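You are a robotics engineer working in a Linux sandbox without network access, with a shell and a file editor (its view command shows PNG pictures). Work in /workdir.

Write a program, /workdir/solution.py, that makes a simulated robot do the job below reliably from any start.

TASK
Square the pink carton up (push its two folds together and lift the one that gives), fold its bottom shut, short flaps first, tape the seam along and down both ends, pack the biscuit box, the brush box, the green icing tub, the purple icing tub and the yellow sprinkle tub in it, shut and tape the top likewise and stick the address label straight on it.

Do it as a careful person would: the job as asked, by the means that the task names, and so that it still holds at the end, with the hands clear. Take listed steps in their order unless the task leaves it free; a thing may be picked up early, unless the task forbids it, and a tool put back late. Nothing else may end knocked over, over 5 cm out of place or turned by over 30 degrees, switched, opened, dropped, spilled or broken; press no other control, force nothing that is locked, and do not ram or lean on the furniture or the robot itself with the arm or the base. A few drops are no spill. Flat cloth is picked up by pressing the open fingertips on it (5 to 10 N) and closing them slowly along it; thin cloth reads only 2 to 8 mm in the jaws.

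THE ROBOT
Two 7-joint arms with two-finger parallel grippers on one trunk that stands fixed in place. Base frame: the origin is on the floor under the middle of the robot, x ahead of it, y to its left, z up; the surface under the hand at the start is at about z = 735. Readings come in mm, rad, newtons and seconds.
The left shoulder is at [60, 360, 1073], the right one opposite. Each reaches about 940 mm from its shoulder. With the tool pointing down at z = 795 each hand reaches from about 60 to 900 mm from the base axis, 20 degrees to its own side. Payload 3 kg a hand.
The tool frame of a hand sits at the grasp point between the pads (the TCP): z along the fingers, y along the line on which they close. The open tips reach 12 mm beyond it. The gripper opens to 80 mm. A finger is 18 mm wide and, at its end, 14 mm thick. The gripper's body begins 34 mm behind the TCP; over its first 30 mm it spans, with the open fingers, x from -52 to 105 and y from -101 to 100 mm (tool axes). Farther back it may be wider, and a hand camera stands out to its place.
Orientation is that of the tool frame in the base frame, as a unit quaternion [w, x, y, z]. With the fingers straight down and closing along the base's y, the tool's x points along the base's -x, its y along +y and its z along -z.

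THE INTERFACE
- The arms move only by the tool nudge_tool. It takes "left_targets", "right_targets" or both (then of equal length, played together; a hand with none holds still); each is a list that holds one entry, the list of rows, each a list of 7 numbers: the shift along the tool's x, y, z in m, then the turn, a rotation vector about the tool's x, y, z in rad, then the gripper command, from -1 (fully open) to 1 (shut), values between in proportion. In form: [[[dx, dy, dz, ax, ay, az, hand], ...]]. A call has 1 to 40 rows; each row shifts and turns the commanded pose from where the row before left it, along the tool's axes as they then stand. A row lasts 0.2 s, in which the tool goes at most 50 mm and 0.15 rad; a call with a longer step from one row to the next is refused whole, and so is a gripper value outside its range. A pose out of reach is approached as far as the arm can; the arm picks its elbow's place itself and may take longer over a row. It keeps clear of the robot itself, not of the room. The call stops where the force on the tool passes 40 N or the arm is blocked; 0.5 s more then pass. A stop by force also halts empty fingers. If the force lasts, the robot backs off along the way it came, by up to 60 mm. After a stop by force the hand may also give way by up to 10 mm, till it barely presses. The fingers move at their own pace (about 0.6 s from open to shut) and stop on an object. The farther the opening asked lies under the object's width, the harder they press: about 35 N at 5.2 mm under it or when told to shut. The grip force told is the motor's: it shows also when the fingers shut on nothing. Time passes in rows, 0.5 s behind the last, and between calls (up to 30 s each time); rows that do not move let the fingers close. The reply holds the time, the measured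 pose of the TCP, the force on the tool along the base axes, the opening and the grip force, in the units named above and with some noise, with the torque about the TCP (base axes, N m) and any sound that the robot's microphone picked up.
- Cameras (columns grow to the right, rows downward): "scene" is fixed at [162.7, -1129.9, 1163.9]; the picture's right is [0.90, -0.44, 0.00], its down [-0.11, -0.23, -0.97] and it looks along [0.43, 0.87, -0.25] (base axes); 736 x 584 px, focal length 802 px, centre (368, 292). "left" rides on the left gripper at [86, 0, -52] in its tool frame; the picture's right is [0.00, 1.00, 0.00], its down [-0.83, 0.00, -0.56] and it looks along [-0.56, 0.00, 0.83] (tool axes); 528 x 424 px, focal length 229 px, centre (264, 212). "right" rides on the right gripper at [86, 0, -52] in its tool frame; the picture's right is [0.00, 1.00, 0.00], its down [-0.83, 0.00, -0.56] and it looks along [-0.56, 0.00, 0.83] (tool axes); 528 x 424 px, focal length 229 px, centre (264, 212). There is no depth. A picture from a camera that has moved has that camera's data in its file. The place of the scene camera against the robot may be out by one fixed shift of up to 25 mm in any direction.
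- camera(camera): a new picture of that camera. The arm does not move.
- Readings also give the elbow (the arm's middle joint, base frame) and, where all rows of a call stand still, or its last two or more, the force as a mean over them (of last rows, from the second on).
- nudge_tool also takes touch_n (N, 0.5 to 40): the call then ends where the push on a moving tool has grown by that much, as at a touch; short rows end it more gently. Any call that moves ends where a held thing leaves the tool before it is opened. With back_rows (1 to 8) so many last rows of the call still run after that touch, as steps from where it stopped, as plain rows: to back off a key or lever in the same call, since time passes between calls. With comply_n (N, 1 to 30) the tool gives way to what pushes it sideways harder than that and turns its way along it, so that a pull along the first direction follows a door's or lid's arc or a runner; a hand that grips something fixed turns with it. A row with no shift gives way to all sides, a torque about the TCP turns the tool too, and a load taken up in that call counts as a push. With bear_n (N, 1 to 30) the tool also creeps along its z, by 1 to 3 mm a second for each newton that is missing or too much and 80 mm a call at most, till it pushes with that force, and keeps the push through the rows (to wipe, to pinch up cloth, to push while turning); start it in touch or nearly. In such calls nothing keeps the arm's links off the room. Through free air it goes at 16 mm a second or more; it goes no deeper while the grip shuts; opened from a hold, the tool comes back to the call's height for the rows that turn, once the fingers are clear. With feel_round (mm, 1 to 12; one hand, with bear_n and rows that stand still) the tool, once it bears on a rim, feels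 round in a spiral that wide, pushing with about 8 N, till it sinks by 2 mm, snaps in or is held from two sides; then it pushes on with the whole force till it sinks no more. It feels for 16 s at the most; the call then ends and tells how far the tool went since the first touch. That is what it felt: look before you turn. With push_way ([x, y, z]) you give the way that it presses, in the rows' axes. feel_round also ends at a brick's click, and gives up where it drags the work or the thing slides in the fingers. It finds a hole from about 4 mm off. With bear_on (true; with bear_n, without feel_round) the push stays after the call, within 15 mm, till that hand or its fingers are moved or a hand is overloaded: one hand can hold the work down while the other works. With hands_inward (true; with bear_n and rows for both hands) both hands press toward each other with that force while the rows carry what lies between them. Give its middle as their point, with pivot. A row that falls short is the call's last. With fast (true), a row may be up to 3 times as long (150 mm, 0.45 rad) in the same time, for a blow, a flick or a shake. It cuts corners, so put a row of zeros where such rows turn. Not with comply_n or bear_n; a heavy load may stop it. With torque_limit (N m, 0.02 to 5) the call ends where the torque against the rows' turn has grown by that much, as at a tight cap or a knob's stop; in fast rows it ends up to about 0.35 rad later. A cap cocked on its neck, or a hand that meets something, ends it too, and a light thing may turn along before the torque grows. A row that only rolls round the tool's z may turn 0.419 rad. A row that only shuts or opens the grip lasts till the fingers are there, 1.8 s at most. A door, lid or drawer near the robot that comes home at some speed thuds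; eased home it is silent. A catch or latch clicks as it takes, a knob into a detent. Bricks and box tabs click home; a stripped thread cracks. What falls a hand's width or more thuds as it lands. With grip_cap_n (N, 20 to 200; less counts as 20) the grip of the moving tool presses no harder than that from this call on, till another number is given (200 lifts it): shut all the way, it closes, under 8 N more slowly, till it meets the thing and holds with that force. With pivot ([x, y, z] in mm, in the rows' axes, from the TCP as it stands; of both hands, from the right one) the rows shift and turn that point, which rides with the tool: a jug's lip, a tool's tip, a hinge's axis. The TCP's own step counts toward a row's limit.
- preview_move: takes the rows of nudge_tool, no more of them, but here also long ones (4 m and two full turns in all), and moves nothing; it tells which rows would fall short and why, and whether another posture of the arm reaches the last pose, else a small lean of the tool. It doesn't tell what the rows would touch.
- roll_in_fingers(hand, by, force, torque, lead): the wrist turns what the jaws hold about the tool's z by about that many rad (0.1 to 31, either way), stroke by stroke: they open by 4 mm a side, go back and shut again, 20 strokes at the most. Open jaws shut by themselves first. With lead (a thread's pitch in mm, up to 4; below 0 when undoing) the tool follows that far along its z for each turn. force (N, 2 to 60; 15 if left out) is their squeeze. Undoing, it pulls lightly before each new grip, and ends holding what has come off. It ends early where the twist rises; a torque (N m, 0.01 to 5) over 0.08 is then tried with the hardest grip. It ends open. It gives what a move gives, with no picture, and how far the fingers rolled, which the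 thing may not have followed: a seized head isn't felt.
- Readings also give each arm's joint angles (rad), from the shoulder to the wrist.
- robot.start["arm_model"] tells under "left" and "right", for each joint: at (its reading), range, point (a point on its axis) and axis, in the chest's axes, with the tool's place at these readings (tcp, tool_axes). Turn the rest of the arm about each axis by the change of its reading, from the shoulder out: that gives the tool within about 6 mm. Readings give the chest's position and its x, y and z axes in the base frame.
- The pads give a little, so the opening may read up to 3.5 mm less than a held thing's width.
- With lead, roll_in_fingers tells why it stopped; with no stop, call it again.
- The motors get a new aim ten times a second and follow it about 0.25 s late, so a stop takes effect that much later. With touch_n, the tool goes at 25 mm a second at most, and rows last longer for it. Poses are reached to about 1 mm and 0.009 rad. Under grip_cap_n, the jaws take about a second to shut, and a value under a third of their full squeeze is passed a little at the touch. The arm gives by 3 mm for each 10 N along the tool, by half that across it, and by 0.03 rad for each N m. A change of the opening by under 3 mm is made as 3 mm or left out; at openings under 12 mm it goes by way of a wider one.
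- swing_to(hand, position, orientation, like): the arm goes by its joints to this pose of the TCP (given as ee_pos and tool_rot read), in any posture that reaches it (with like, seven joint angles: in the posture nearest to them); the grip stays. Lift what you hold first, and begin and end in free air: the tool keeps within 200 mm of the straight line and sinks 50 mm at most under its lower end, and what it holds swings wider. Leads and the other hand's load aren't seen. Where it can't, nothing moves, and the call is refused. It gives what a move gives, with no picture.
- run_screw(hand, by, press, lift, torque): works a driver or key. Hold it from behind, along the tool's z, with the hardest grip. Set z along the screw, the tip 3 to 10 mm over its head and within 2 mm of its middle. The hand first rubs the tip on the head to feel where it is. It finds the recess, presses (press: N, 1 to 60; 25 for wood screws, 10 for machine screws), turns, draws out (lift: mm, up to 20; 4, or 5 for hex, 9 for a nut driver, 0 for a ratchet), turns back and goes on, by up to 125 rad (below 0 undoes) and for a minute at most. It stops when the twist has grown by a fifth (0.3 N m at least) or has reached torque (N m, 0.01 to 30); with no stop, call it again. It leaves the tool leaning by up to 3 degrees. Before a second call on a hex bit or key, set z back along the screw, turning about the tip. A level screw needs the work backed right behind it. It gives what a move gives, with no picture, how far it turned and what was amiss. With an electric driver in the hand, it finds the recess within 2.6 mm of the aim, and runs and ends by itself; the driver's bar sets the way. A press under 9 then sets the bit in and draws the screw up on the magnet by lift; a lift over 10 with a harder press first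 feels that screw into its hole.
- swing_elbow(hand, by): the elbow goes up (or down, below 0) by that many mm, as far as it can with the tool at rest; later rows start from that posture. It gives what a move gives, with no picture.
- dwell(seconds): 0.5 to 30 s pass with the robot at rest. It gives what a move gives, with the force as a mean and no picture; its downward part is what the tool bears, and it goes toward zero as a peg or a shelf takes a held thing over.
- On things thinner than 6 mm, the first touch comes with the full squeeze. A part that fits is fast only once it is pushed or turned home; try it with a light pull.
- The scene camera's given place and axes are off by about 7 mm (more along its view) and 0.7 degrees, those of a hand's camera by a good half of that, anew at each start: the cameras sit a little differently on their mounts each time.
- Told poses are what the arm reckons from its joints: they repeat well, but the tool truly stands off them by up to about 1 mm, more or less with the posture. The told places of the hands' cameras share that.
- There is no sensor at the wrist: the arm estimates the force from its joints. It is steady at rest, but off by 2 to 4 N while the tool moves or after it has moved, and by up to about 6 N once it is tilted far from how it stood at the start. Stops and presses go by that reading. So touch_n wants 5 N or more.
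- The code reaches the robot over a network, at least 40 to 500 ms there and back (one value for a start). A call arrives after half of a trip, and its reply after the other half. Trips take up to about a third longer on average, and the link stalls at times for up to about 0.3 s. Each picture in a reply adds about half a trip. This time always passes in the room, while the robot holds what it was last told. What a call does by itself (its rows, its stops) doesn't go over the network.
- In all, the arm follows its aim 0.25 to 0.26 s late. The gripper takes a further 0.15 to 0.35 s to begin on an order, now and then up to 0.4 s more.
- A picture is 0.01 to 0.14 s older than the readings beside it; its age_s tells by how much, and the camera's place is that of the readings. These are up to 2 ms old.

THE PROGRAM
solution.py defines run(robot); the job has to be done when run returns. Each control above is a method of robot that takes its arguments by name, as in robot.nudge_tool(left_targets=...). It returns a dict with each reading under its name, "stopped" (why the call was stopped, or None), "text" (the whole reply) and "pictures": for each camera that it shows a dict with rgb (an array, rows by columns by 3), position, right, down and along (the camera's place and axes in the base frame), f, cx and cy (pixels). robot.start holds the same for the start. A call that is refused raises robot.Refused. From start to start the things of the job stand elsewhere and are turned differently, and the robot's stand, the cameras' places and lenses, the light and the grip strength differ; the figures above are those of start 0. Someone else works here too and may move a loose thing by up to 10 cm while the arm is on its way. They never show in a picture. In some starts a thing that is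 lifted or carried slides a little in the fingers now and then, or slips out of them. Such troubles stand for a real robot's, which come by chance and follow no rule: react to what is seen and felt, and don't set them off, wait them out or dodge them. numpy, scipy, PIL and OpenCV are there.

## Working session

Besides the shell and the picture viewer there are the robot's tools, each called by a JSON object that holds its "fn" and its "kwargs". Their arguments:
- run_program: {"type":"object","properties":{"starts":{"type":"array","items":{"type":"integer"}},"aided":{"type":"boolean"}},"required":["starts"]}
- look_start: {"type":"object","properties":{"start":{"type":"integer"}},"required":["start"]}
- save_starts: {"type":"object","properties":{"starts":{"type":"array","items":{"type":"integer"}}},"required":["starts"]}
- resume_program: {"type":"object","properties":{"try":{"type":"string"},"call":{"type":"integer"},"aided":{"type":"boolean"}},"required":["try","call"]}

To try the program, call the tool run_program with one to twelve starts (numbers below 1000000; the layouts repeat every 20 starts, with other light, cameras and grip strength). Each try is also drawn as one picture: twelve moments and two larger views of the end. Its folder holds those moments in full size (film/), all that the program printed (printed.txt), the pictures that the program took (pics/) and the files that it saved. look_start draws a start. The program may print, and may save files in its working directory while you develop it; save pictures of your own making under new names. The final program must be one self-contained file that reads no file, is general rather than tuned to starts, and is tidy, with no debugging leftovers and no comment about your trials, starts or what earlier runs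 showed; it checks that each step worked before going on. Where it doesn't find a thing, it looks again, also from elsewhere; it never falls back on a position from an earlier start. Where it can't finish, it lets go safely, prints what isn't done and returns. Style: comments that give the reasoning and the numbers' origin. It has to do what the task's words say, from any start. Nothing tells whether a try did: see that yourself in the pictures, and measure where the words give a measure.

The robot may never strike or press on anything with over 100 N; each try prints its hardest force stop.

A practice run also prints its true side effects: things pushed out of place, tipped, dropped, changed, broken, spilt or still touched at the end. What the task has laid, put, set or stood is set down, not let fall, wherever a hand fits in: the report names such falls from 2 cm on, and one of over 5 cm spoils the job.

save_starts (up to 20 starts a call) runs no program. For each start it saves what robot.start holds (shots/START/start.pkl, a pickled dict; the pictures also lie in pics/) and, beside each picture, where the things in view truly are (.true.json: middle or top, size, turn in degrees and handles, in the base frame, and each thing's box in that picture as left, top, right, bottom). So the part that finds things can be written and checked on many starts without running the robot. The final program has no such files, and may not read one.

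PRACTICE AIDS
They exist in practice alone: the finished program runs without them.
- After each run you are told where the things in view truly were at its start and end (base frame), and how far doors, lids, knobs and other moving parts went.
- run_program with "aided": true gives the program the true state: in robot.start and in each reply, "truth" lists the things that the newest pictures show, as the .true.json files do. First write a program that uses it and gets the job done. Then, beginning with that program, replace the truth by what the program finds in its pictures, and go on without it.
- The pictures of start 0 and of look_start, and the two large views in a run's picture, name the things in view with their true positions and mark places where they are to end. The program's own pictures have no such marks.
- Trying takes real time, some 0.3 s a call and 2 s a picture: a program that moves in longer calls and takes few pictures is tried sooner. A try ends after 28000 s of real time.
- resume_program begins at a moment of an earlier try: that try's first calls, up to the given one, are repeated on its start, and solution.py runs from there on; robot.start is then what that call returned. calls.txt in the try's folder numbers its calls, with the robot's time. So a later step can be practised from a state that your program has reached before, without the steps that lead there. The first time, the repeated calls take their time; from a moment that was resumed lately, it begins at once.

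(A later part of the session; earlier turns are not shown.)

```bash
cd /workdir && cat src/c_things.py src/c_vision.py
```

```text
# ---------------------------------------------------------------- the things' shapes

TABLE = 735                      # height of the work top
LENGTH, WIDTH, WALL = 210, 150, 101      # the carton between its creases
FLAP, CARD = 75, 3
END = LENGTH / 2 + CARD          # from the carton's middle to the outside of an end wall
SIDES = ('left', 'right', 'far', 'near')   # the standing carton's flaps, as the robot sees them
# Length, width, height and colour of the goods, in the order of packing.
GOODS = {'green icing tub': (48, 48, 36, 'green'), 'purple icing tub': (48, 48, 36, 'purple'),
         'yellow sprinkle tub': (48, 48, 36, 'yellow'), 'biscuit box': (105, 52, 34, 'cream'),
         'brush box': (140, 34, 20, 'blue')}
LABEL_LENGTH, LABEL_WIDTH, FEEDER_TOP = 114, 76, TABLE + 75
TIP = 12.4                       # a fingertip's reach beyond the TCP; it is 18 wide


class Tube:
    """The carton lying on its front wall, flat or opened to the angle `theta`.

    `fold` is the middle of its left fold, `u` points to the right one and `v` toward the top flaps.
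    """

    def __init__(self, x, y, yaw, theta):
        self.fold, self.yaw, self.theta = vec(x, y, TABLE), yaw, theta
        self.u = vec(cosd(yaw), sind(yaw), 0)
        self.v = np.cross(Z, self.u)

    def numbers(self):
        return vec(*self.fold[:2], self.yaw, self.theta)

    def blocks(self):
        reach = LENGTH + WIDTH * cosd(self.theta)
        return [(*(self.fold + reach / 2 * self.u)[:2], self.yaw, max(reach, LENGTH) / 2 + CARD, WALL / 2 + FLAP,
                 TABLE + 2 * CARD + WIDTH * sind(self.theta), 0)]


class Box:
    """The standing carton.

    `rim` is the middle between the upper long creases, `s` points along the seam to the left and `f`
    across it, away from the robot. `skew` is how far the end walls are turned from square, and `flaps`
    tells how far each upper flap is folded in (0 upright, 90 shut), by the way it lies from the middle.
    """

    def __init__(self, x, y, yaw, upright, skew=0.0, flaps=(0, 0, 0, 0)):
        self.upright, self.skew, self.flaps = upright, skew, dict(zip(SIDES, flaps))
        self.rim = vec(x, y, TABLE + WALL + (CARD if upright else FLAP + 0.5))
        self.yaw = wrap(yaw - 90, 180) + 90
        self.s = vec(cosd(self.yaw), sind(self.yaw), 0)
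        self.f = np.cross(self.s, Z)
        self.top = self.rim + CARD * Z

    def numbers(self):
        return vec(*self.rim[:2], self.yaw, self.skew, *self.flaps.values())

    def foot(self, height):
        return vec(*self.rim[:2], TABLE + height)

    def blocks(self):
        def out(*sides):
            return max(CARD, *(-FLAP * sind(self.flaps[side]) for side in sides))

        top = self.rim[2] + max(CARD, *(FLAP * cosd(self.flaps[side]) + CARD for side in SIDES))
        return [(*self.rim[:2], self.yaw, LENGTH / 2 + out('left', 'right'), WIDTH / 2 + CARD, top, 0),
                (*self.rim[:2], self.yaw, END, WIDTH / 2 + out('far', 'near'), top, 0)]


def tip_pose(point, R, edge):
    """The pose that puts a fingertip's edge (+1: the one on the camera's side) on a point."""
    return point - R @ vec(9 * edge, 0, TIP), R


def leaning(out, lean):
    """Fingers down, the hand leaning by this much toward `out`, with its camera on that side."""
    return frame(-Z * cosd(lean) - out * sind(lean), out)


# ---------------------------------------------------------------- pictures

# Hue, how far it may stray, least and most saturation, and least brightness against the grey work top.
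COLOURS = {'pink': (343, 15, 0.11, 0.62, 0.12), 'red': (3, 8, 0.42, 1, 0.2), 'orange': (30, 11, 0.42, 1, 0.25),
           'yellow': (48, 8, 0.42, 1, 0.4), 'green': (109, 25, 0.25, 1, 0.25), 'blue': (218, 15, 0.28, 1, 0.3),
           'purple': (273, 20, 0.22, 1, 0.25), 'cream': (45, 17, 0.09, 0.5, 0.3), 'white': (0, 180, 0, 0.1, 1.25)}


def grid(xs, ys, z):
    x, y = np.meshgrid(xs, ys)
    return np.stack([x, y, np.full(x.shape, z)], -1)


def sample(image, at, outside=0):
    at = np.clip(at, -9999, 9999).astype(np.float32)
    return cv2.remap(image, at[..., 0], at[..., 1], cv2.INTER_LINEAR, borderValue=outside)


class View:
    """A picture, white-balanced on the work top, with the parts known that the robot itself hides.

    `mount` is how far the camera sits off its told place: a shift in mm and a turn in degrees, in its own axes.
    """

    def __init__(self, camera, picture, mount, balls, cast):
        self.camera, self.mount = camera, mount
        self.eye, self.axes = np.array(picture['position']), np.array([picture[k] for k in ('right', 'down', 'along')]).T
        self.f, self.centre = picture['f'], vec(picture['cx'], picture['cy']) - 0.5
        rgb = np.asarray(picture['rgb'], np.float32)
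        self.clear = np.ones(rgb.shape[:2], np.float32)
        self.clear[int(self.centre[1] + 0.78 * self.f):] = 0           # the gripper's body, in a hand's picture
        for at, depth, radius in zip(*self.project(balls[:, :3]), balls[:, 3]):
            # A ball off the axis is drawn out by the wide lens.
            wide = self.f * radius / max(depth, radius) * np.hypot(1, np.linalg.norm(at - self.centre) / self.f / 1.4)
            if depth > radius and np.abs(at).max() < 2000:
                cv2.circle(self.clear, tuple(map(int, at)), int(wide + 3), 0, -1)
        at = self.project(grid(np.arange(380, 760, 6), np.arange(-450, 450, 6), TABLE))[0]
        top = sample(rgb, at)[sample(self.clear, at) > 0.99]
        top = top[(top.min(1) > 45) & (top.max(1) < 250)]
        if cast is None:                               # a camera keeps its tint; only its exposure changes
            cast = np.median(top[np.ptp(top, axis=1) < 0.22 * top.max(1)], 0)
        greys = (top / cast)[np.ptp(top / cast, axis=1) < 0.07 * (top / cast).max(1)]
        self.cast = cast * (np.median(greys) if len(greys) > 200 else 1)
        self.burnt = 255 / self.cast.max()             # white is clipped, and has to stay white
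        self.rgb = np.minimum(rgb / self.cast, self.burnt).astype(np.float32)
        self.hsv = cv2.cvtColor(cv2.GaussianBlur(self.rgb, (0, 0), 0.7), cv2.COLOR_RGB2HSV)
        self.masks = {}

    def project(self, points, mount=None):
        mount = self.mount if mount is None else mount
        local = ((points - self.eye) @ self.axes - mount[:3]) @ Rotation.from_rotvec(np.radians(mount[3:])).as_matrix()
        return self.centre + self.f * local[..., :2] / np.maximum(local[..., 2:], 5), local[..., 2]

    def mask(self, colour):
        if colour not in self.masks:
            hue, stray, least, most, bright = COLOURS[colour]
            h, s, v = np.moveaxis(self.hsv, -1, 0)
            found = (np.abs(wrap(h - hue)) <= stray) & (s >= least) & (s <= most) & (v > min(bright, 0.92 * self.burnt))
            if colour == 'cream':                          # in strong light it fades to white
                found |= (s < least) & (v > min(1.4, 0.95 * self.burnt))
            # Closing covers the print on things.
            self.masks[colour] = cv2.morphologyEx(found.astype(np.float32), cv2.MORPH_CLOSE, np.ones((5, 5)))
        return self.masks[colour]

    def share(self, colour, points):
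        """How many of the points can be seen, and which share of those has the colour."""
        at = self.project(points.reshape(1, -1, 3))[0]
        seen = sample(self.clear, at) > 0.99
        return seen.sum(), sample(self.mask(colour), at)[seen].sum() / max(seen.sum(), 1)

    def draw(self, solids):
        """What convex solids cover of the picture; also their vertices' pixels and depths, and which make their hulls."""
        corners, depth = self.project(np.vstack(solids))
        corners = np.clip(corners, -3000, 3000).astype(np.float32)
        covered, hulls, first = np.zeros_like(self.clear), [], 0
        for solid in solids:
            hulls.append(first + cv2.convexHull(corners[first:first + len(solid)], returnPoints=False)[:, 0])
            cv2.fillConvexPoly(covered, np.rint(corners[hulls[-1]] * 16).astype(np.int32), 1, shift=4)
            first += len(solid)
        return covered, corners, depth, hulls

    def outline(self, solids, gap):
        """Points on the solids' outline: the two vertices that each lies between, how far along, and the normal."""
        (covered, corners, depth, hulls), edges = self.draw(solids), []
        for hull in hulls:
            for i, j in zip(hull, np.roll(hull, -1)):
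                run = corners[j] - corners[i]
                length = np.linalg.norm(run)
                if length > 1 and min(depth[i], depth[j]) > 20:
                    n = int(np.clip(length / 5, 1, 40))
                    edges += [(i, j, (k + 0.5) / n, run[1] / length, -run[0] / length) for k in range(n)]
        edges = np.array(edges).reshape(-1, 5)
        at = self.project(on_edges(solids, edges))[0][:, None] + edges[:, None, 3:] * vec(-gap, 0, 2.5, gap + 2)[:, None]
        if len(edges):
            keep = (sample(covered, at)[:, 2:].max(1) < 0.5) & (sample(self.clear, at).min(1) > 0.99)
            edges, at = edges[keep], at[keep]
        return edges, at[:, 1]

    def edges(self, colour, at, normals, reach):
        """How far along each normal the colour ends, in pixels; nan where it does not within `reach`."""
        wide = max(3, reach // 2)
        steps = np.arange(-reach - wide + 0.5, reach + wide)
        sums = np.cumsum(sample(self.mask(colour), at[:, None] + normals[:, None] * steps[:, None]), 1)
        sums = np.c_[np.zeros(len(at)), sums]
        fall = (2 * sums[:, wide:-wide] - sums[:, :-2 * wide] - sums[:, 2 * wide:]) / wide
        best = np.argmax(fall - 0.2 * np.abs(np.linspace(-1, 1, 2 * reach + 1)), 1)
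        found = best - reach
        # Blur is even-handed in the pixels' values, so the fine place is where half of their change is made.
        # Hue counts for more than brightness there, since shadows lie along edges.
        profile = sample(self.rgb, at[:, None] + normals[:, None] * (found[:, None] + np.arange(-3.5, 4))[..., None])
        profile -= profile[:, -2:].mean(1, keepdims=True)
        change = profile[:, :2].mean(1, keepdims=True)
        tint = change - 0.9 * change.mean(2, keepdims=True)
        fine = np.clip(np.sum(profile * tint, 2) / (np.sum(change * tint, 2) + 1e-6), 0, 1)[:, 1:-1].sum(1) - 3
        return np.where(fall[np.arange(len(at)), best] > 0.5, found + fine, np.nan)


def on_edges(solids, edges):
    corners, k = np.vstack(solids), edges[:, 2:3]
    return corners[edges[:, 0].astype(int)] * (1 - k) + corners[edges[:, 1].astype(int)] * k


def fit(views, shape, guess, doubt, reach=12, loose=None):
    """Moves a shape till its outline lies on the edges of its colour in all views.

    `shape(numbers, eye)` gives {colour: convex solids}; `doubt` is how far off each guessed number may be.
    `loose` tells the same of camera mounts that are to be fitted along. Returns the numbers, the share of
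    the visible outline that was met, and how many points that is.
    """
    loose, n = loose or {}, len(guess)
    mounts = {view.camera: view.mount for view in views if view.camera in loose}
    prior = np.concatenate([guess, *mounts.values()]).astype(float)
    doubt = np.concatenate([doubt, *(loose[camera] for camera in mounts)])
    x = prior.copy()

    def places(x, marks):
        """Where the outline's points lie along their normals, in pixels."""
        out = []
        for view, colour, edges in marks:
            mount = x[n:].reshape(-1, 6)[list(mounts).index(view.camera)] if view.camera in mounts else None
            out.append(np.sum(view.project(on_edges(shape(x[:n], view.eye)[colour], edges), mount)[0] * edges[:, 3:], 1))
        return np.concatenate(out)

    for span in [r for r in (30, 30, 20, 20, 12, 12, 7, 4, 3) if r <= reach]:
        marks, offsets = [], []
        for view in views:
            for colour, solids in shape(x[:n], view.eye).items():
                edges, at = view.outline(solids, min(span, 6))
                if len(edges):
                    marks.append((view, colour, edges))
                    offsets.append(view.edges(colour, at, edges[:, 3:], span))
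        if not marks:
            return x[:n], 0, 0
        offsets, here = np.concatenate(offsets), places(x, marks)
        found = np.isfinite(offsets)
        slopes = np.array([(places(x + 0.01 * step, marks) - here) / 0.01 for step in np.eye(len(x))]).T[found]
        move = np.zeros(len(x))
        for scale in span * vec(1, 0.5, 0.25, 0.25):
            # Neighbouring points share their errors, so each counts as if it were good to 2 pixels only.
            weights = 0.25 / (1 + ((offsets[found] - slopes @ move) / scale) ** 2) ** 2
            move = np.linalg.solve(slopes.T * weights @ slopes + np.diag(doubt ** -2),
                                   slopes.T * weights @ offsets[found] + (prior - x) / doubt ** 2)
        x += move
        for k, mount in enumerate(mounts.values()):
            mount[:] = x[n + 6 * k:n + 6 * k + 6]
    met = np.sum(np.abs(offsets[found] - slopes @ move) < 2)
    return x[:n], met / len(offsets), met


def grope(views, shape, guess, spans):
    """Shifts each number in turn, by up to its span at a time, so that the shape covers most pink and least else."""
    worth = [view.clear * (view.mask('pink') - 0.5) for view in views]

    def merit(numbers):
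        covers = sum(np.vdot(view.draw(shape(numbers, view.eye)['pink'])[0], pixels) for view, pixels in zip(views, worth))
        return covers - 200 * np.sum(np.abs(numbers - guess) / (spans + 1e-6))

    numbers = np.array(guess, float)
    for scale in (1, 1, 0.5, 0.25):
        for step in np.diag(spans)[spans > 0]:
            tries = numbers + scale * np.linspace(-1, 1, 7)[:, None] * step
            tries[:, 4:] = np.clip(tries[:, 4:], -80, 92)          # where flaps can be
            numbers = max(tries, key=merit)
    return numbers


def search(views, colour, z, length, width, yaws, count=3):
    """The likeliest (x, y, yaw) for a patch of this colour and size at this height, with none of it round about."""
    cell = max(3, width // 16)
    xs, ys = np.arange(180, 960, cell), np.arange(-640, 640, cell)
    votes, voters = 0, 0.5
    for view in views:
        at = view.project(grid(xs, ys, z))[0]
        seen = sample(view.clear, at)
        votes, voters = votes + seen * sample(view.mask(colour), at), voters + seen
    patch, scores = (votes / voters).astype(np.float32), []
    steps = np.arange(-(length // cell), length // cell + 1) * cell * 1.0
    for yaw in yaws:
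        along, across, _ = np.moveaxis(np.abs(grid(steps, steps, 0) @ rot(Z, yaw)), -1, 0)
        beyond = np.maximum(along - length / 2, across - width / 2)
        inside, around = beyond < 0, (beyond > 0) & (beyond < 6 * cell)
        scores.append(cv2.filter2D(patch, -1, inside / inside.sum() - around / around.sum()))
    scores, places = np.array(scores), []
    for _ in range(count):
        k, i, j = np.unravel_index(scores.argmax(), scores.shape)
        if scores[k, i, j] > 0.12:
            places.append(vec(xs[j], ys[i], yaws[k]))
        scores[:, max(i - 10, 0):i + 11, max(j - 10, 0):j + 11] = 0
    return places


# ---------------------------------------------------------------- shapes, as convex solids

def cuboid(place, length, width, low, high, ahead=0, aside=0):
    corners = [(ahead + i * length / 2, aside + j * width / 2, z) for i in (-1, 1) for j in (-1, 1) for z in (low, high)]
    return np.array(corners) @ rot(Z, place[2]).T + vec(*place[:2], TABLE)


def cylinder(place, radius, low, high, ahead=0, aside=0):
    ring = [(ahead + radius * cosd(a), aside + radius * sind(a), z) for a in range(0, 360, 10) for z in (low, high)]
    return np.array(ring) @ rot(Z, place[2]).T + vec(*place[:2], TABLE)


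def carton_faces(middle, along, across, axis, skew, ends, eye):
    """The faces of the carton's walls and flaps that are turned to the eye; the cut edges are not pink.

    `ends` gives, for the end that `axis` points to and for the other, the flaps' angles in the order of SIDES.
    The small allowances are measured from pictures: walls overlap at the corners, and slots part the flaps.
    """
    slant = across * cosd(skew) + along * sind(skew)
    walls = [(side * LENGTH / 2 * along, side * (along * cosd(skew) - across * sind(skew)), slant, WIDTH / 2, 48.7)
             for side in (1, -1)] + [(side * WIDTH / 2 * slant, side * across, along, LENGTH / 2, 52) for side in (1, -1)]
    faces = []

    def add(crease, run, half, normal):
        crease = crease + np.sign((eye - crease) @ normal) * normal
        faces.append(np.array([crease - half, crease + half, crease + half + run, crease - half + run]))

    for k, (at, out, way, half, hinge) in enumerate(walls):
        at = middle + at + CARD / 2 * out
        add(at - 52 * axis, 104 * axis, (half + 2.5) * way, out)
        for up, angles in zip((axis, -axis), ends):
            run, normal = up * cosd(angles[k]) - out * sind(angles[k]), out * cosd(angles[k]) + up * sind(angles[k])
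            add(at + hinge * up + out - normal, FLAP * run, (half - 1.8) * way, normal)
    return {'pink': faces}


def tube_shape(numbers, eye):
    tube = Tube(*numbers)
    middle = tube.fold + (LENGTH + WIDTH * cosd(tube.theta)) / 2 * tube.u + (CARD + WIDTH / 2 * sind(tube.theta)) * Z
    return carton_faces(middle, tube.u, Z, tube.v, 90 - tube.theta, np.zeros((2, 4)), eye)


def box_shape(upright):
    def shape(numbers, eye):
        box = Box(*numbers[:3], upright)
        return carton_faces(box.rim - (53.2 if upright else 51.1) * Z, box.s, box.f, Z, numbers[3], (numbers[4:], [90 * upright] * 4), eye)

    return shape


def goods_shape(name):
    length, width, height, colour = GOODS[name]
    if length == width:
        return lambda place, eye: {colour: [cylinder(place, 23.8, 0, 34.2)]}
    return lambda place, eye: {colour: [cuboid(place, length, width, 0, height)]}


def gun_shape(place, eye):
    """The handle, the hub and the roll of the lying tape gun."""
    return {'red': [cuboid(place, 128, 20.7, 15.3, 43.4, 6.5), cylinder(place, 35, 53, 53.7, 130.5, 27.2)],
            'orange': [cylinder(place, 53.2, 5, 54.2, 130.5, 27.2)]}


def label_shape(height):
    return lambda place, eye: {'white': [cuboid(place, LABEL_LENGTH, LABEL_WIDTH, height - TABLE, height - TABLE)]}
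```

```bash
cd /workdir && cat src/d_eyes.py src/e_stand.py
```

```text
# ---------------------------------------------------------------- finding things

# How far the cameras may sit off their told places (mm, degrees), as the maker gives it.
MOUNT_DOUBT = {'scene': vec(12, 12, 12, 0.7, 0.7, 0.7), **dict.fromkeys(HANDS, vec(3, 3, 3, 0.35, 0.35, 0.35))}
FINGER_BALLS = ((6, 5, 11), (8, -5, 12), (13, -15, 13), (20, -25, 14), (26, -33, 14))      # outward, z, radius


def look(b, *cameras, loads=True):
    """New views; the arms are blanked out in them, and with `loads` what the hands hold."""
    views = []
    for camera in cameras or CAMERAS:
        picture, balls = b.call('camera', camera=camera)['pictures'][camera], []
        for hand, arm in b.arms.items():
            (p, R), half = b.pose(hand), b.get(hand, 'grip_width') / 2
            balls += [[*(p + R @ vec(0, side * (half + y), z)), r] for side in (1, -1) for y, z, r in FINGER_BALLS]
            whole, body = arm.balls(b.get(hand, 'joint angles')), 7 + len(Arm.HAND)
            balls += [*whole[:7], *whole[9:body]] * (hand != camera) + [*whole[body:]] * loads
        views.append(View(camera, picture, b.mounts[camera], np.array(balls), b.casts.get(camera)))
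        b.casts[camera] = views[-1].cast
    return views


def best_fit(views, shape, guesses, doubt, least):
    """The numbers that explain most of the outline, from the guesses in turn; None if under `least` of it is met."""
    best, most = None, 0
    for guess in guesses:
        numbers, share, count = fit(views, shape, guess, doubt, 20)
        if share > least and count > 15 and share ** 2 * count > most:
            best, most = numbers, share ** 2 * count
            if share > 0.75:
                break
    return best


def find_carton(b, views):
    """Fits the carton, lying or standing, beginning with how it is thought to be. Returns False if it is not seen."""
    if b.box:
        shape, guess = box_shape(b.box.upright), b.box.numbers()
        free = guess[4:] < 85                          # shut flaps do not show in the outline
        doubt, spans = np.r_[30, 30, 10, 1.5, np.where(free, 15, 0.1)], np.r_[75, 75, 15, 0, 60 * free]
    else:
        shape, guess = tube_shape, b.tube and b.tube.numbers()
        doubt, spans = vec(30, 30, 10, 20), vec(75, 75, 15, 45)

    def guesses():
        if guess is not None:
            yield guess
            yield grope(views, shape, guess, spans * (np.arange(len(spans)) < 3))
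            yield grope(views, shape, guess, spans)
        if not b.box:
            for x, y, yaw in search(views, 'pink', TABLE + 6, LENGTH + WIDTH, WALL + 2 * FLAP, np.arange(-180, 0, 5), 1):
                yield vec(x - 180 * cosd(yaw), y - 180 * sind(yaw), yaw, 2)

    # Before the cameras' mounts are known, the views disagree by several pixels.
    numbers = best_fit(views, shape, guesses(), doubt, 0.5 if b.lessons else 0.25)
    if numbers is None:
        return False
    if 0 < b.lessons < 7 and len(views) == 3 and (b.box or numbers[3] > 80):
        # The opened carton has depth, so the first looks at it tell more of the mounts than the flat one did.
        numbers = fit(views, shape, numbers, doubt, 7, {camera: 0.3 * MOUNT_DOUBT[camera] for camera in CAMERAS})[0]
        b.lessons += 1
    if b.box:
        b.box = Box(*numbers[:3], b.box.upright, numbers[3], numbers[4:])
    else:
        b.tube = Tube(*numbers[:3], max(numbers[3], 2))
    b.blocks['carton'] = (b.box or b.tube).blocks()
    return True


def see_carton(b, *cameras):
    """The carton as it is now. Where it is not as it was thought to be, it may still be moving: then look once more."""
    for _ in range(4):
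        before = (b.box or b.tube).numbers()
        if not find_carton(b, look(b, *cameras)):
            raise Trouble('the carton is not seen')
        if np.hypot(*((b.box or b.tube).numbers() - before)[:2]) < 10:
            break
    return b.box or b.tube


def sought(name):
    """A loose thing's shape, then the colour, height, length and width of the patch by which it is first found."""
    if name == 'tape gun':
        return gun_shape, 'red', TABLE + 43, 128, 24
    if name == 'label':
        return label_shape(FEEDER_TOP), 'white', FEEDER_TOP, LABEL_LENGTH, LABEL_WIDTH
    length, width, height, colour = GOODS[name]
    return goods_shape(name), colour, TABLE + height, length, width


def note(b, name, place):
    def block(ahead, aside, *size):
        return *(place[:2] + rot(Z, place[2])[:2, :2] @ vec(ahead, aside)), place[2], *size

    b.places[name] = place
    if name == 'tape gun':                             # handle, roll and head
        b.blocks[name] = [block(10, 0, 70, 14, TABLE + 45, 5), block(133, 27, 53, 53, TABLE + 58, 53),
                          block(215, -15, 33, 30, TABLE + 58, 10)]
    elif name == 'label':                              # with its feeder
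        b.blocks[name] = [block(14, 0, 71, 60, FEEDER_TOP, 0)]
    else:
        length, width, height, _ = GOODS[name]
        b.blocks[name] = [block(0, 0, length / 2, width / 2, TABLE + height, width / 2 * (length == width))]


def find(b, name, views):
    """Fits a loose thing, where it was or else wherever its colour shows. Gun and label point away from the robot."""
    shape, colour, height, length, width = sought(name)

    def guesses():
        if name in b.places:
            yield b.places[name]
        yield from search(views, colour, height, length, width, np.arange(-90, 90, 8) if length > width else [0])

    # Pale patches abound, so they have to fit better.
    place = best_fit(views, shape, guesses(), vec(30, 30, 20), 0.62 if colour in ('cream', 'white') else 0.45)
    if place is not None:
        note(b, name, place)
    return place is not None


def close_in(b, hand, name, way_for):
    """Comes down by all but the last pose of the thing's way, looking from each. Returns the way as it is then."""
    for stage in range(len(way_for(b.places[name])) - 1):
        for _ in range(3):
            before = b.places[name]
            b.move(hand, way_for(before)[stage], step=30)
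            if not find(b, name, look(b, hand)):
                raise Trouble(f'the {name} is not seen')
            off = np.hypot(*(b.places[name] - before)[:2])
            if off > 20:
                raise Trouble(f'the {name} has been moved')
            if off < 6:
                break
    return way_for(b.places[name])


def see_held(b, hand, *cameras):
    """How far the held thing has slid between the pads, as `slid` takes it."""
    name, place, grip = b.held[hand]
    views, (p, R) = look(b, *cameras, loads=False), b.pose(hand)

    def shape(slide, eye):
        q, Q = slid(grip, slide)
        return {colour: [(solid - q) @ Q @ R.T + p for solid in solids]
                for colour, solids in sought(name)[0](place, eye).items()}

    slide = best_fit(views, shape, [np.zeros(3), vec(0, 0, 8), vec(0, 0, -8)], vec(5, 3, 5), 0.45)
    return np.zeros(3) if slide is None else slide


def viewpoints(b):
    """Both hands' poses for looking the work over; the first two are turned so that errors of the mounts show."""
    x, y = b.blocks['carton'][0][:2] if 'carton' in b.blocks else (HOME['left'][0][0], 0)
    lift = 0 if b.lessons == 0 else 70
    for ahead, aside, z, turn in ((-20, 190, 1040, 70), (90, 190, 1010, -35), (130, 250, 1100, 0), (-60, 380, 1100, 30)):
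        yield {hand: [(vec(np.clip(x + ahead, 430, 730), np.clip(y + side * aside, -430, 400), z + lift),
                       rot(Z, -side * turn) @ DOWN)] for hand, side in zip(HANDS, (1, -1))}


def learn_mounts(b, views):
    """Finds how the cameras really sit, from the one flat carton that all the views have to agree on."""
    numbers, share, _ = fit(views, tube_shape, b.tube.numbers() * vec(1, 1, 1, 0) + vec(0, 0, 0, 2), vec(30, 30, 10, 0.01),
                            20, MOUNT_DOUBT)
    if share < 0.72:
        b.mounts = {camera: np.zeros(6) for camera in CAMERAS}
        raise Trouble('the pictures of the carton do not agree')
    b.tube, b.lessons = Tube(*numbers), 1
    b.edge = (b.tube.fold + 180 * b.tube.u)[0] - 150       # the work top reaches at least as near as the flat carton


def survey(b):
    """Finds the carton and all that stands about it, from as many places as that takes."""
    b.home()
    views = look(b)
    missing = ['carton', *(name for name in (*GOODS, 'tape gun', 'label') if name not in b.packed)]
    if find_carton(b, views):
        missing.remove('carton')
    for k, ways in enumerate([*viewpoints(b), None]):
        if b.lessons or k >= 2:
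            if 'carton' in missing and find_carton(b, views):
                missing.remove('carton')
            if not b.lessons and 'carton' not in missing:
                learn_mounts(b, views)
            missing = [name for name in missing if name == 'carton' or not find(b, name, views)]
        if not missing or not ways:
            break
        b.ready(ways)
        views += look(b, *HANDS)
    # A thing that is only hidden now is looked at anyway before it is taken.
    if unseen := [name for name in missing if name not in b.places]:
        raise Trouble('not found: ' + ', '.join(unseen))


# ---------------------------------------------------------------- squaring the carton up

BENT = 134                       # the wall creases spring back by some 44 degrees, so they go that far past square


def square_ways(tube):
    """Both hands' poses that open the lying tube and bend it past square, by stages.

    The left fingers stop the left fold. The pad of the right hand's outer finger sits in the right fold and
    leads it on its arc. From square on, its press holds the tube on the table, and the left hand makes way.
    """
    u, start = tube.u, tube.theta
    hand = rot(tube.v, 4) @ frame(-Z, -tube.v)             # 4 degrees keep the inner finger just off the top wall

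    def place(theta, along, up):
        # The tube slides right as it opens, so that it stays within the room that it took when flat.
        return tube.fold + (along + min(140 * (cosd(start) - cosd(theta)), 80 * cosd(start))) * u + up * Z

    def stop(theta, gap):
        # From 57 degrees on the wall meets the back of the hand, 39 mm ahead of the fingers and 64 mm above the fold.
        along = min(-CARD * sind(theta), (64 * cosd(theta) - CARD) / sind(theta) - 39)
        return tip_pose(place(theta, along - gap, 2.7), leaning(-u, 3), -1)

    def lead(theta, gap, press):
        # Only a push on the upper layer opens the flat carton, so the fingertip begins 1.5 mm above the hinge.
        up = CARD + 0.5 + WIDTH * sind(theta) + np.interp(theta, (20, 45), (1.5, 0)) - press
        return place(theta, LENGTH + WIDTH * cosd(theta) + gap, up) - hand @ vec(0, -40, TIP), hand

    def squeezed(theta):
        # The arms give about 1 mm for each newton of squeeze between them, and 1 mm for 3 N of press.
        overlap = np.interp(theta, (6, 25, 45), (9, 7, 4))
        return stop(theta, -overlap), lead(theta, -overlap, np.interp(theta, (45, 85), (0, 5)))

    rising = np.r_[start + np.arange(0, 6, 2), np.linspace(start + 8, 93, 12)] if start < 80 else [start, max(start, 93)]
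    over = np.linspace(rising[-1], BENT, 7)
    held, aside = lead(rising[-1], -2, 5), shifted(stop(87, 60), 200 * Z)
    stages = {'down': [[shifted(pose, rise * Z) for pose in (stop(start, 10), lead(start, 9, 0))] for rise in (170, 50, 0)],
              'raise': [squeezed(a) for a in rising],
              'leave': [(shifted(stop(rising[-1], 12), 60 * Z), held), (aside, held)],
              'bend': [(aside, lead(a, -1, np.interp(a, (100, BENT), (5, 1.5)))) for a in over],
              'ease': [(aside, lead(a, 0, 1.5)) for a in (*over[-2:0:-1], 91)],
              'away': [(aside, lead(91, 0, -8)), (aside, lead(91, 10, -90))]}
    return {name: paired(moments) for name, moments in stages.items()}


def outline(corners):
    """Small balls along the sides of a polygon."""
    return np.array([[*(p + (q - p) * k), 3] for p, q in zip(corners, np.roll(corners, 1, 0)) for k in np.arange(0, 1, 0.05)])


def room_for(b, flat):
    """The least gap that the squaring hands, and the flat carton itself, leave to the things about."""
    stages = square_ways(flat)
    hands = np.vstack([hand_balls([stages['down'][hand][-1], *stages['raise'][hand][::3]], opening)
                       for hand, opening in zip(HANDS, (50, 80))])
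    card = outline([flat.fold + 10 * Z + i * flat.u + j * flat.v for i, j in ((0, 126), (0, -126), (360, -126), (360, 126))])
    return min(gap_to_blocks(hands, b.clutter()), gap_to_blocks(card, b.clutter()) + 8)


def make_room(b, flat):
    """Slides the flat carton a little under two fingertips where the hands would not fit beside its folds."""
    def moved(dx, dy, turn):
        x, y, _ = flat.fold + 180 * flat.u + vec(dx, dy, 0) - 180 * rot(Z, turn) @ flat.u
        return Tube(x, y, flat.yaw + turn, flat.theta)

    if room_for(b, flat) > 6:
        return
    moves = [vec(dx, dy, turn) for dx in (0, -20, -35, -50) for dy in range(-45, 46, 15) for turn in (0, -6, 6, -12, 12)]
    goal = moved(*max(moves, key=lambda m: min(room_for(b, moved(*m)), 12) - np.linalg.norm(m * vec(1, 1, 2)) / 15))
    if room_for(b, goal) < room_for(b, flat) + 3:
        return
    start, end = ((tube.fold + 180 * tube.u + (6 + TIP) * Z, frame(-Z, -tube.v)) for tube in (flat, goal))
    hand = 'left' if start[0][1] > 0 else 'right'
    b.ready({hand: [shifted(start, 200 * Z), start, end]}, 80)
    b.move(hand, shifted(start, 20 * Z))
    b.move(hand, shifted(start, -6 * Z), step=4, touch_n=7)
    down = (b.aim[hand][0][2] - start[0][2] - 1) * Z
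    b.move(hand, shifted(start, down), shifted(end, down), step=5, turn=0.03, still=2)
    b.tube = goal
    b.move(hand, shifted(end, 200 * Z))
    b.home()
    see_carton(b)


def open_tube(b):
    if b.tube.theta < 8:
        make_room(b, b.tube)
    b.jaws('left', 50, still=0)
    b.jaws('right', 80, still=0)
    b.ready(joined(square_ways(b.tube)))
    for stage in (1, 2):
        before, tube = b.tube, see_carton(b)
        if np.linalg.norm(tube.fold - before.fold) > 20:
            raise Trouble('the carton has been moved')
        stages = square_ways(tube)
        b.go(part(stages['down'], 1, stage + 1), step=40 / stage ** 2)
    b.tube = Tube(*(tube.fold + 80 * cosd(tube.theta) * tube.u)[:2], tube.yaw, 89)
    for name, step in (('raise', 6), ('leave', 30), ('bend', 8), ('ease', 10), ('away', 30)):
        b.go(stages[name], step=step, still=3)
        if name == 'bend':
            b.dwell(4)                                     # a crease takes its set only with time


def square_up(b):
    if b.tube.theta < 83 or b.tube.theta > 95:
        open_tube(b)
    if not 83 <= see_carton(b).theta <= 95:
        raise Trouble('the carton does not stay square')
```

```bash
cd /workdir && cat src/f_flaps.py src/g_carry.py
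```

```text
# ---------------------------------------------------------------- folding flaps
# Card springs back by some 50 degrees at a flap's crease, so each flap is bent that far past where it is to stay.

def on_flap(crease, out, angle, radius, lean, edge=-1, off=0):
    """A fingertip's edge on a flap that is folded in by `angle`, `radius` from its crease and `off` above it."""
    point = crease - out * (radius * sind(angle) - off * cosd(angle)) + Z * (radius * cosd(angle) + off * sind(angle))
    return tip_pose(point, leaning(out, lean), edge)


def raising(crease, out, lean, angle):
    """The side of the fingers meets the edge of a flap that stands at `angle` and brings it upright."""
    def at(a, off):
        return tip_pose(crease - out * (FLAP * sind(a) - off) + Z * (FLAP * cosd(a) - 12), leaning(out, lean), -1)

    return [at(angle, 16), *(at(a, 1) for a in np.linspace(angle, 0, 5)[:4])]


def from_above(hand, way, rise, out=np.zeros(3)):
    """The way with two poses put before it: one to swing to, clear of the other hand, and one right above it."""
    aside = Y * (60 if hand == 'left' else -60)
    return [shifted(way[0], Z * rise + out + aside), shifted(way[0], Z * rise), *way]


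def long_sides(box):
    """Hand, flap, crease and way out for the long flaps.

    Each hand stands 38 mm to its own side, so that the arms pass each other. Its open fingers (47 mm to
    either side) still straddle the middle, so the two pushes do not spin the carton.
    """
    return [(hand, flap, box.rim + side * (WIDTH / 2 * box.f + 38 * box.s), side * box.f)
            for hand, flap, side in zip(HANDS, SIDES[2:], (1, -1))]


def short_sides(box):
    """The same for the short flaps, which hinge 3.5 mm lower."""
    return [(hand, hand, box.rim + out * LENGTH / 2 - 3.5 * Z, out) for hand, out in zip(HANDS, (box.s, -box.s))]


def begin(b, ways_for, jaws):
    """Brings the hands to the flaps, after a last look from above them. Returns the ways for the carton as seen."""
    b.ready(ways_for(b.box), jaws)
    before = b.box
    if np.linalg.norm(see_carton(b).rim - before.rim) > 30:
        raise Trouble('the carton has been moved')
    ways = ways_for(b.box)
    b.go(part(ways, 1, 3), step=15)
    return ways


def splay(b, sides):
    """Bends two flaps out of the way. For packing they go farther, and are held there so that they stay low."""
    most, flaps = 118 if b.box.upright else 100, [flap for _, flap, _, _ in sides(b.box)]

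    def ways_for(box):
        return {hand: from_above(hand, [on_flap(crease, out, a, 60, 12, 1) for a in
                                        (max(1.3 * box.flaps[flap], 0) + 8, *np.linspace(-10, -most, 10))], 60, 50 * out)
                for hand, flap, crease, out in sides(box)}

    if max(b.box.flaps[flap] for flap in flaps) < 65 - most:
        return
    ways = begin(b, ways_for, 80 if sides is long_sides else 0)
    b.box.flaps.update(dict.fromkeys(flaps, 49 - most))
    b.go(part(ways, 3), step=10)
    if b.box.upright:
        b.dwell(3)
    b.go({hand: [*way[:5:-1], shifted(way[6], 130 * Z)] for hand, way in ways.items()}, step=20)
    box = see_carton(b)
    if max(box.flaps[flap] for flap in flaps) > 65 - most:
        raise Trouble('a flap does not stay out of the way')


def fold_short(b):
    def ways_for(box):
        ways = {}
        for hand, flap, crease, out in short_sides(box):
            way = raising(crease, out, 12, min(box.flaps[flap] - 4, 0))
            way += [on_flap(crease, out, a, r, 12, -1, 1) for a, r in ((0, 70), (15, 69), (30, 67), (45, 64), (60, 61), (77, 58))]
            # Past level, the tip's other edge takes over nearer the crease, and the hand comes upright to clear the rim.
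            way += [on_flap(crease, out, a, r, lean, 1) for a, r, lean in
                    ((90, 40, 12), (105, 39, 10), (120, 39, 7), (132, 39, 4), (142, 40, 2), (151, 40, 0), (159, 39.5, 0))]
            ways[hand] = from_above(hand, way, 60)
        return ways

    ways = begin(b, ways_for, 50)
    b.go(part(ways, 3, 11), step=6)
    b.box.flaps.update({flap: max(b.box.flaps[flap], 45) for flap in HANDS})
    ways = ways_for(see_carton(b))                         # raising the flaps may have slid the light carton
    b.box.flaps.update(dict.fromkeys(HANDS, 92))
    b.go(part(ways, 11), step=6)
    b.dwell(8)
    b.go({hand: [*way[-2:-8:-1], shifted(way[-7], 120 * Z)] for hand, way in ways.items()}, step=10)


def fold_long(b):
    """Presses the long flaps down on the short ones. They come up again to about 40 degrees till they are taped."""
    def ways_for(box):
        ways = {}
        for hand, flap, crease, out in long_sides(box):
            way = raising(crease, out, 0, min(box.flaps[flap] - 4, 0))
            way += [on_flap(crease, out, a, r, lean, -1, 2) for a, r, lean in
                    ((10, 56, 2), (20, 54, 5), (35, 50, 9), (50, 46, 13), (65, 42, 16), (74, 40, 16))]
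            ways[hand] = from_above(hand, way + [on_flap(crease, out, 92, 25, 18, 1, 2)], 110)
        return ways

    ways = begin(b, ways_for, 80)
    b.go(part(ways, 3, 7), step=6)
    # The folds take a few newtons; much more means that a short flap stands proud and a long one jams on its edge.
    touched = b.go(part(ways, 7), step=5, touch_n=16)
    if touched and max(np.linalg.norm(b.aim[hand][0] - way[-1][0]) for hand, way in ways.items()) > 6:
        b.box.flaps.update(far=0, near=0)
        b.go({hand: [way[7], shifted(way[7], 120 * Z)] for hand, way in ways.items()}, step=10)
        raise Trouble('a long flap jams on a short one')
    b.dwell(8)
    b.box.flaps.update(far=40, near=40)
    b.go({hand: [*way[12:9:-1], shifted(way[10], 120 * Z)] for hand, way in ways.items()}, step=10)


def folded(box):
    return min(box.flaps['left'], box.flaps['right']) > 80 and min(box.flaps['far'], box.flaps['near']) > 24


def shut(b):
    if folded(b.box):
        return
    splay(b, long_sides)                                   # upright, they would stand in the way of the hands' bodies
    fold_short(b)
    fold_long(b)
    b.home()
    if not folded(see_carton(b)):
        raise Trouble('the flaps do not stay folded')


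def open_out(b):
    splay(b, long_sides)
    splay(b, short_sides)


# ---------------------------------------------------------------- moving the carton

def footprint(box):
    return outline([box.foot(15) + END * i * box.s + 78 * j * box.f for i, j in ((1, 1), (1, -1), (-1, -1), (-1, 1))])


def work_place(b, upright):
    """Square to the robot, near where both arms work best, with room for the hands in all that is still to come."""
    peeling = hand_balls(peel_way(b.places['label'])[1:3], 50)

    def merit(box):
        hands = clasp(box.foot(76), 90, 0, 14)
        if not upright:
            hands += clasp(box.top - 75 * Z, 90, 180, 14) + clasp(box.foot(146) + 37 * box.f, 90, 30, 14)
        room = min(gap_to_blocks(footprint(box), b.clutter()) - 10, gap_to_blocks(hand_balls(hands, 80), b.clutter()),
                   gap_to_blocks(taping_balls(box), b.blocks['label']), gap_to_blocks(peeling, box.blocks()) if upright else 15)
        return min(room, 15) - np.hypot(box.rim[0] - 510, 1.5 * (box.rim[1] + 45)) / 15

    return max((Box(x, y, 90, upright, 0, [90] * 4) for x in range(440, 640, 10) for y in range(-95, 6, 10) if x > b.edge + 80),
               key=merit)


def clasp(middle, yaw, roll, gap, pitch=7):
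    """Both hands with their fingertips flat on the end walls, `gap` off them; at roll 0 the cameras are up.

    Only the tips' flat ends have grip on card, so the hands slope by no more than 7 degrees while they hold.
    """
    s, pitch = vec(cosd(yaw), sind(yaw), 0), pitch * cosd(roll)
    poses = []
    for out in (s, -s):
        up = rot(s, roll) @ Z
        R = frame(-out * cosd(pitch) - up * sind(pitch), up)
        poses.append((middle + out * (END + gap + 9 * sind(abs(pitch))) - R[:, 2] * TIP, R))
    return poses


def roll_ways(start, end):
    """Clasps the carton, lifts it, rolls it and sets it down; start and end are (middle, yaw, roll) of the clasp."""
    def at(place, rise, gap, pitch=7):
        return clasp(place[0] + rise * Z, *place[1:], gap, pitch)

    # 5 mm of overlap a side presses with some 15 N; at 965 mm the corners swing clear of the goods.
    rolling = [[a + (b - a) * k for a, b in zip(start, end)] for k in np.linspace(0, 1, 11)]
    stages = {'near': [at(start, 190, 50, 25), at(start, 0, 14)], 'press': [at(start, 0, -5), at(start, 15, -5)],
              'roll': [at(place, 965 - place[0][2], -5) for place in rolling] + [at(end, 12, -5)],
              'set': [at(end, 0, -5), at(end, 0, 14)], 'away': [at(end, 210, 50, 25)]}
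    return {name: paired(moments) for name, moments in stages.items()}


def roll_carton(b, choices_for, goal, opening):
    """Takes the carton to the goal by the best of the ways that `choices_for` makes for it as it is seen."""
    def merit(stages):
        room = min(gap_to_blocks(hand_balls(way, opening), b.clutter()) for way in joined(stages).values())
        return min(b.score(joined(stages)), 0.2) + min(room, 20) / 100

    choices = choices_for(b.box or b.tube)
    best = max(range(len(choices)), key=lambda k: merit(choices[k]))
    b.ready(joined(choices[best]), opening)
    stages = choices_for(see_carton(b))[best]
    b.go(stages['near'], step=30, turn=0.12)
    b.go(stages['press'], step=5)
    try:
        b.go(stages['roll'], step=25, turn=0.12)
    except Trouble:                                        # it is not left in the air: back the way it came
        ways = joined(stages)
        reached = min(range(2, 16), key=lambda k: steps_between(b.aim['left'], ways['left'][k], 1, 0.005))
        b.go({hand: way[max(reached - 1, 2):0:-1] for hand, way in ways.items()}, step=10, turn=0.08)
        raise
    b.box = Box(*goal.numbers()[:3], goal.upright)
    b.go(stages['set'], step=4)
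    b.go(stages['away'], step=35, turn=0.12)
    see_carton(b)


def upend(b):
    """Stands the squared tube bottom up.

    The clasp is 115 mm high and 20 mm toward the bottom flaps, which keeps the hands above the goods at both ends.
    """
    def choices_for(tube):
        start = tube.fold + (LENGTH / 2 + 112 * cosd(tube.theta)) * tube.u - 20 * tube.v + 115 * Z
        end = goal.foot(FLAP + WALL / 2 + 21) + 37 * goal.f
        return [roll_ways((start, tube.yaw + 180, roll), (end, goal.yaw, roll + 90)) for roll in (-90, -60, -30, -135, -180)]

    if not b.box:
        goal = work_place(b, False)
        roll_carton(b, choices_for, goal, 20)


def turn_over(b):
    def choices_for(box):
        return [roll_ways((box.top - 75 * Z, box.yaw, -180), (goal.foot(76), goal.yaw, 0))]

    if not b.box.upright:
        goal = work_place(b, True)
        roll_carton(b, choices_for, goal, 80)


def shove(b, goal):
    """Slides the open carton to the goal, with two fingers against a wall from inside; they also square it to the robot."""
    for axis, half in (('f', WIDTH / 2), ('s', LENGTH / 2)):
        def to_go(box):
            return (goal.rim - box.rim) @ getattr(box, axis) * getattr(box, axis)

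        def way_for(box):
            out = unit(to_go(box))
            R = frame(-Z, -rot(Z, goal.yaw - box.yaw) @ out)
            start = box.rim - 11 * Z + (half - 9) * out
            end = start + to_go(box) - 8 * out
            return [(p, R) for p in (start - 12 * out + 120 * Z, start - 12 * out, end + 8 * out, end, end + 120 * Z)]

        if np.linalg.norm(to_go(b.box)) > 12:
            hand = max(HANDS, key=lambda hand: b.score({hand: way_for(b.box)}, alone=True))
            b.park(other(hand))
            b.ready({hand: way_for(b.box)}, 80)
            way = way_for(see_carton(b))
            b.move(hand, *way[:2], step=20)
            b.box.rim = b.box.rim + to_go(b.box)
            b.move(hand, *way[2:4], step=8)
            b.move(hand, way[4])
            see_carton(b)
```

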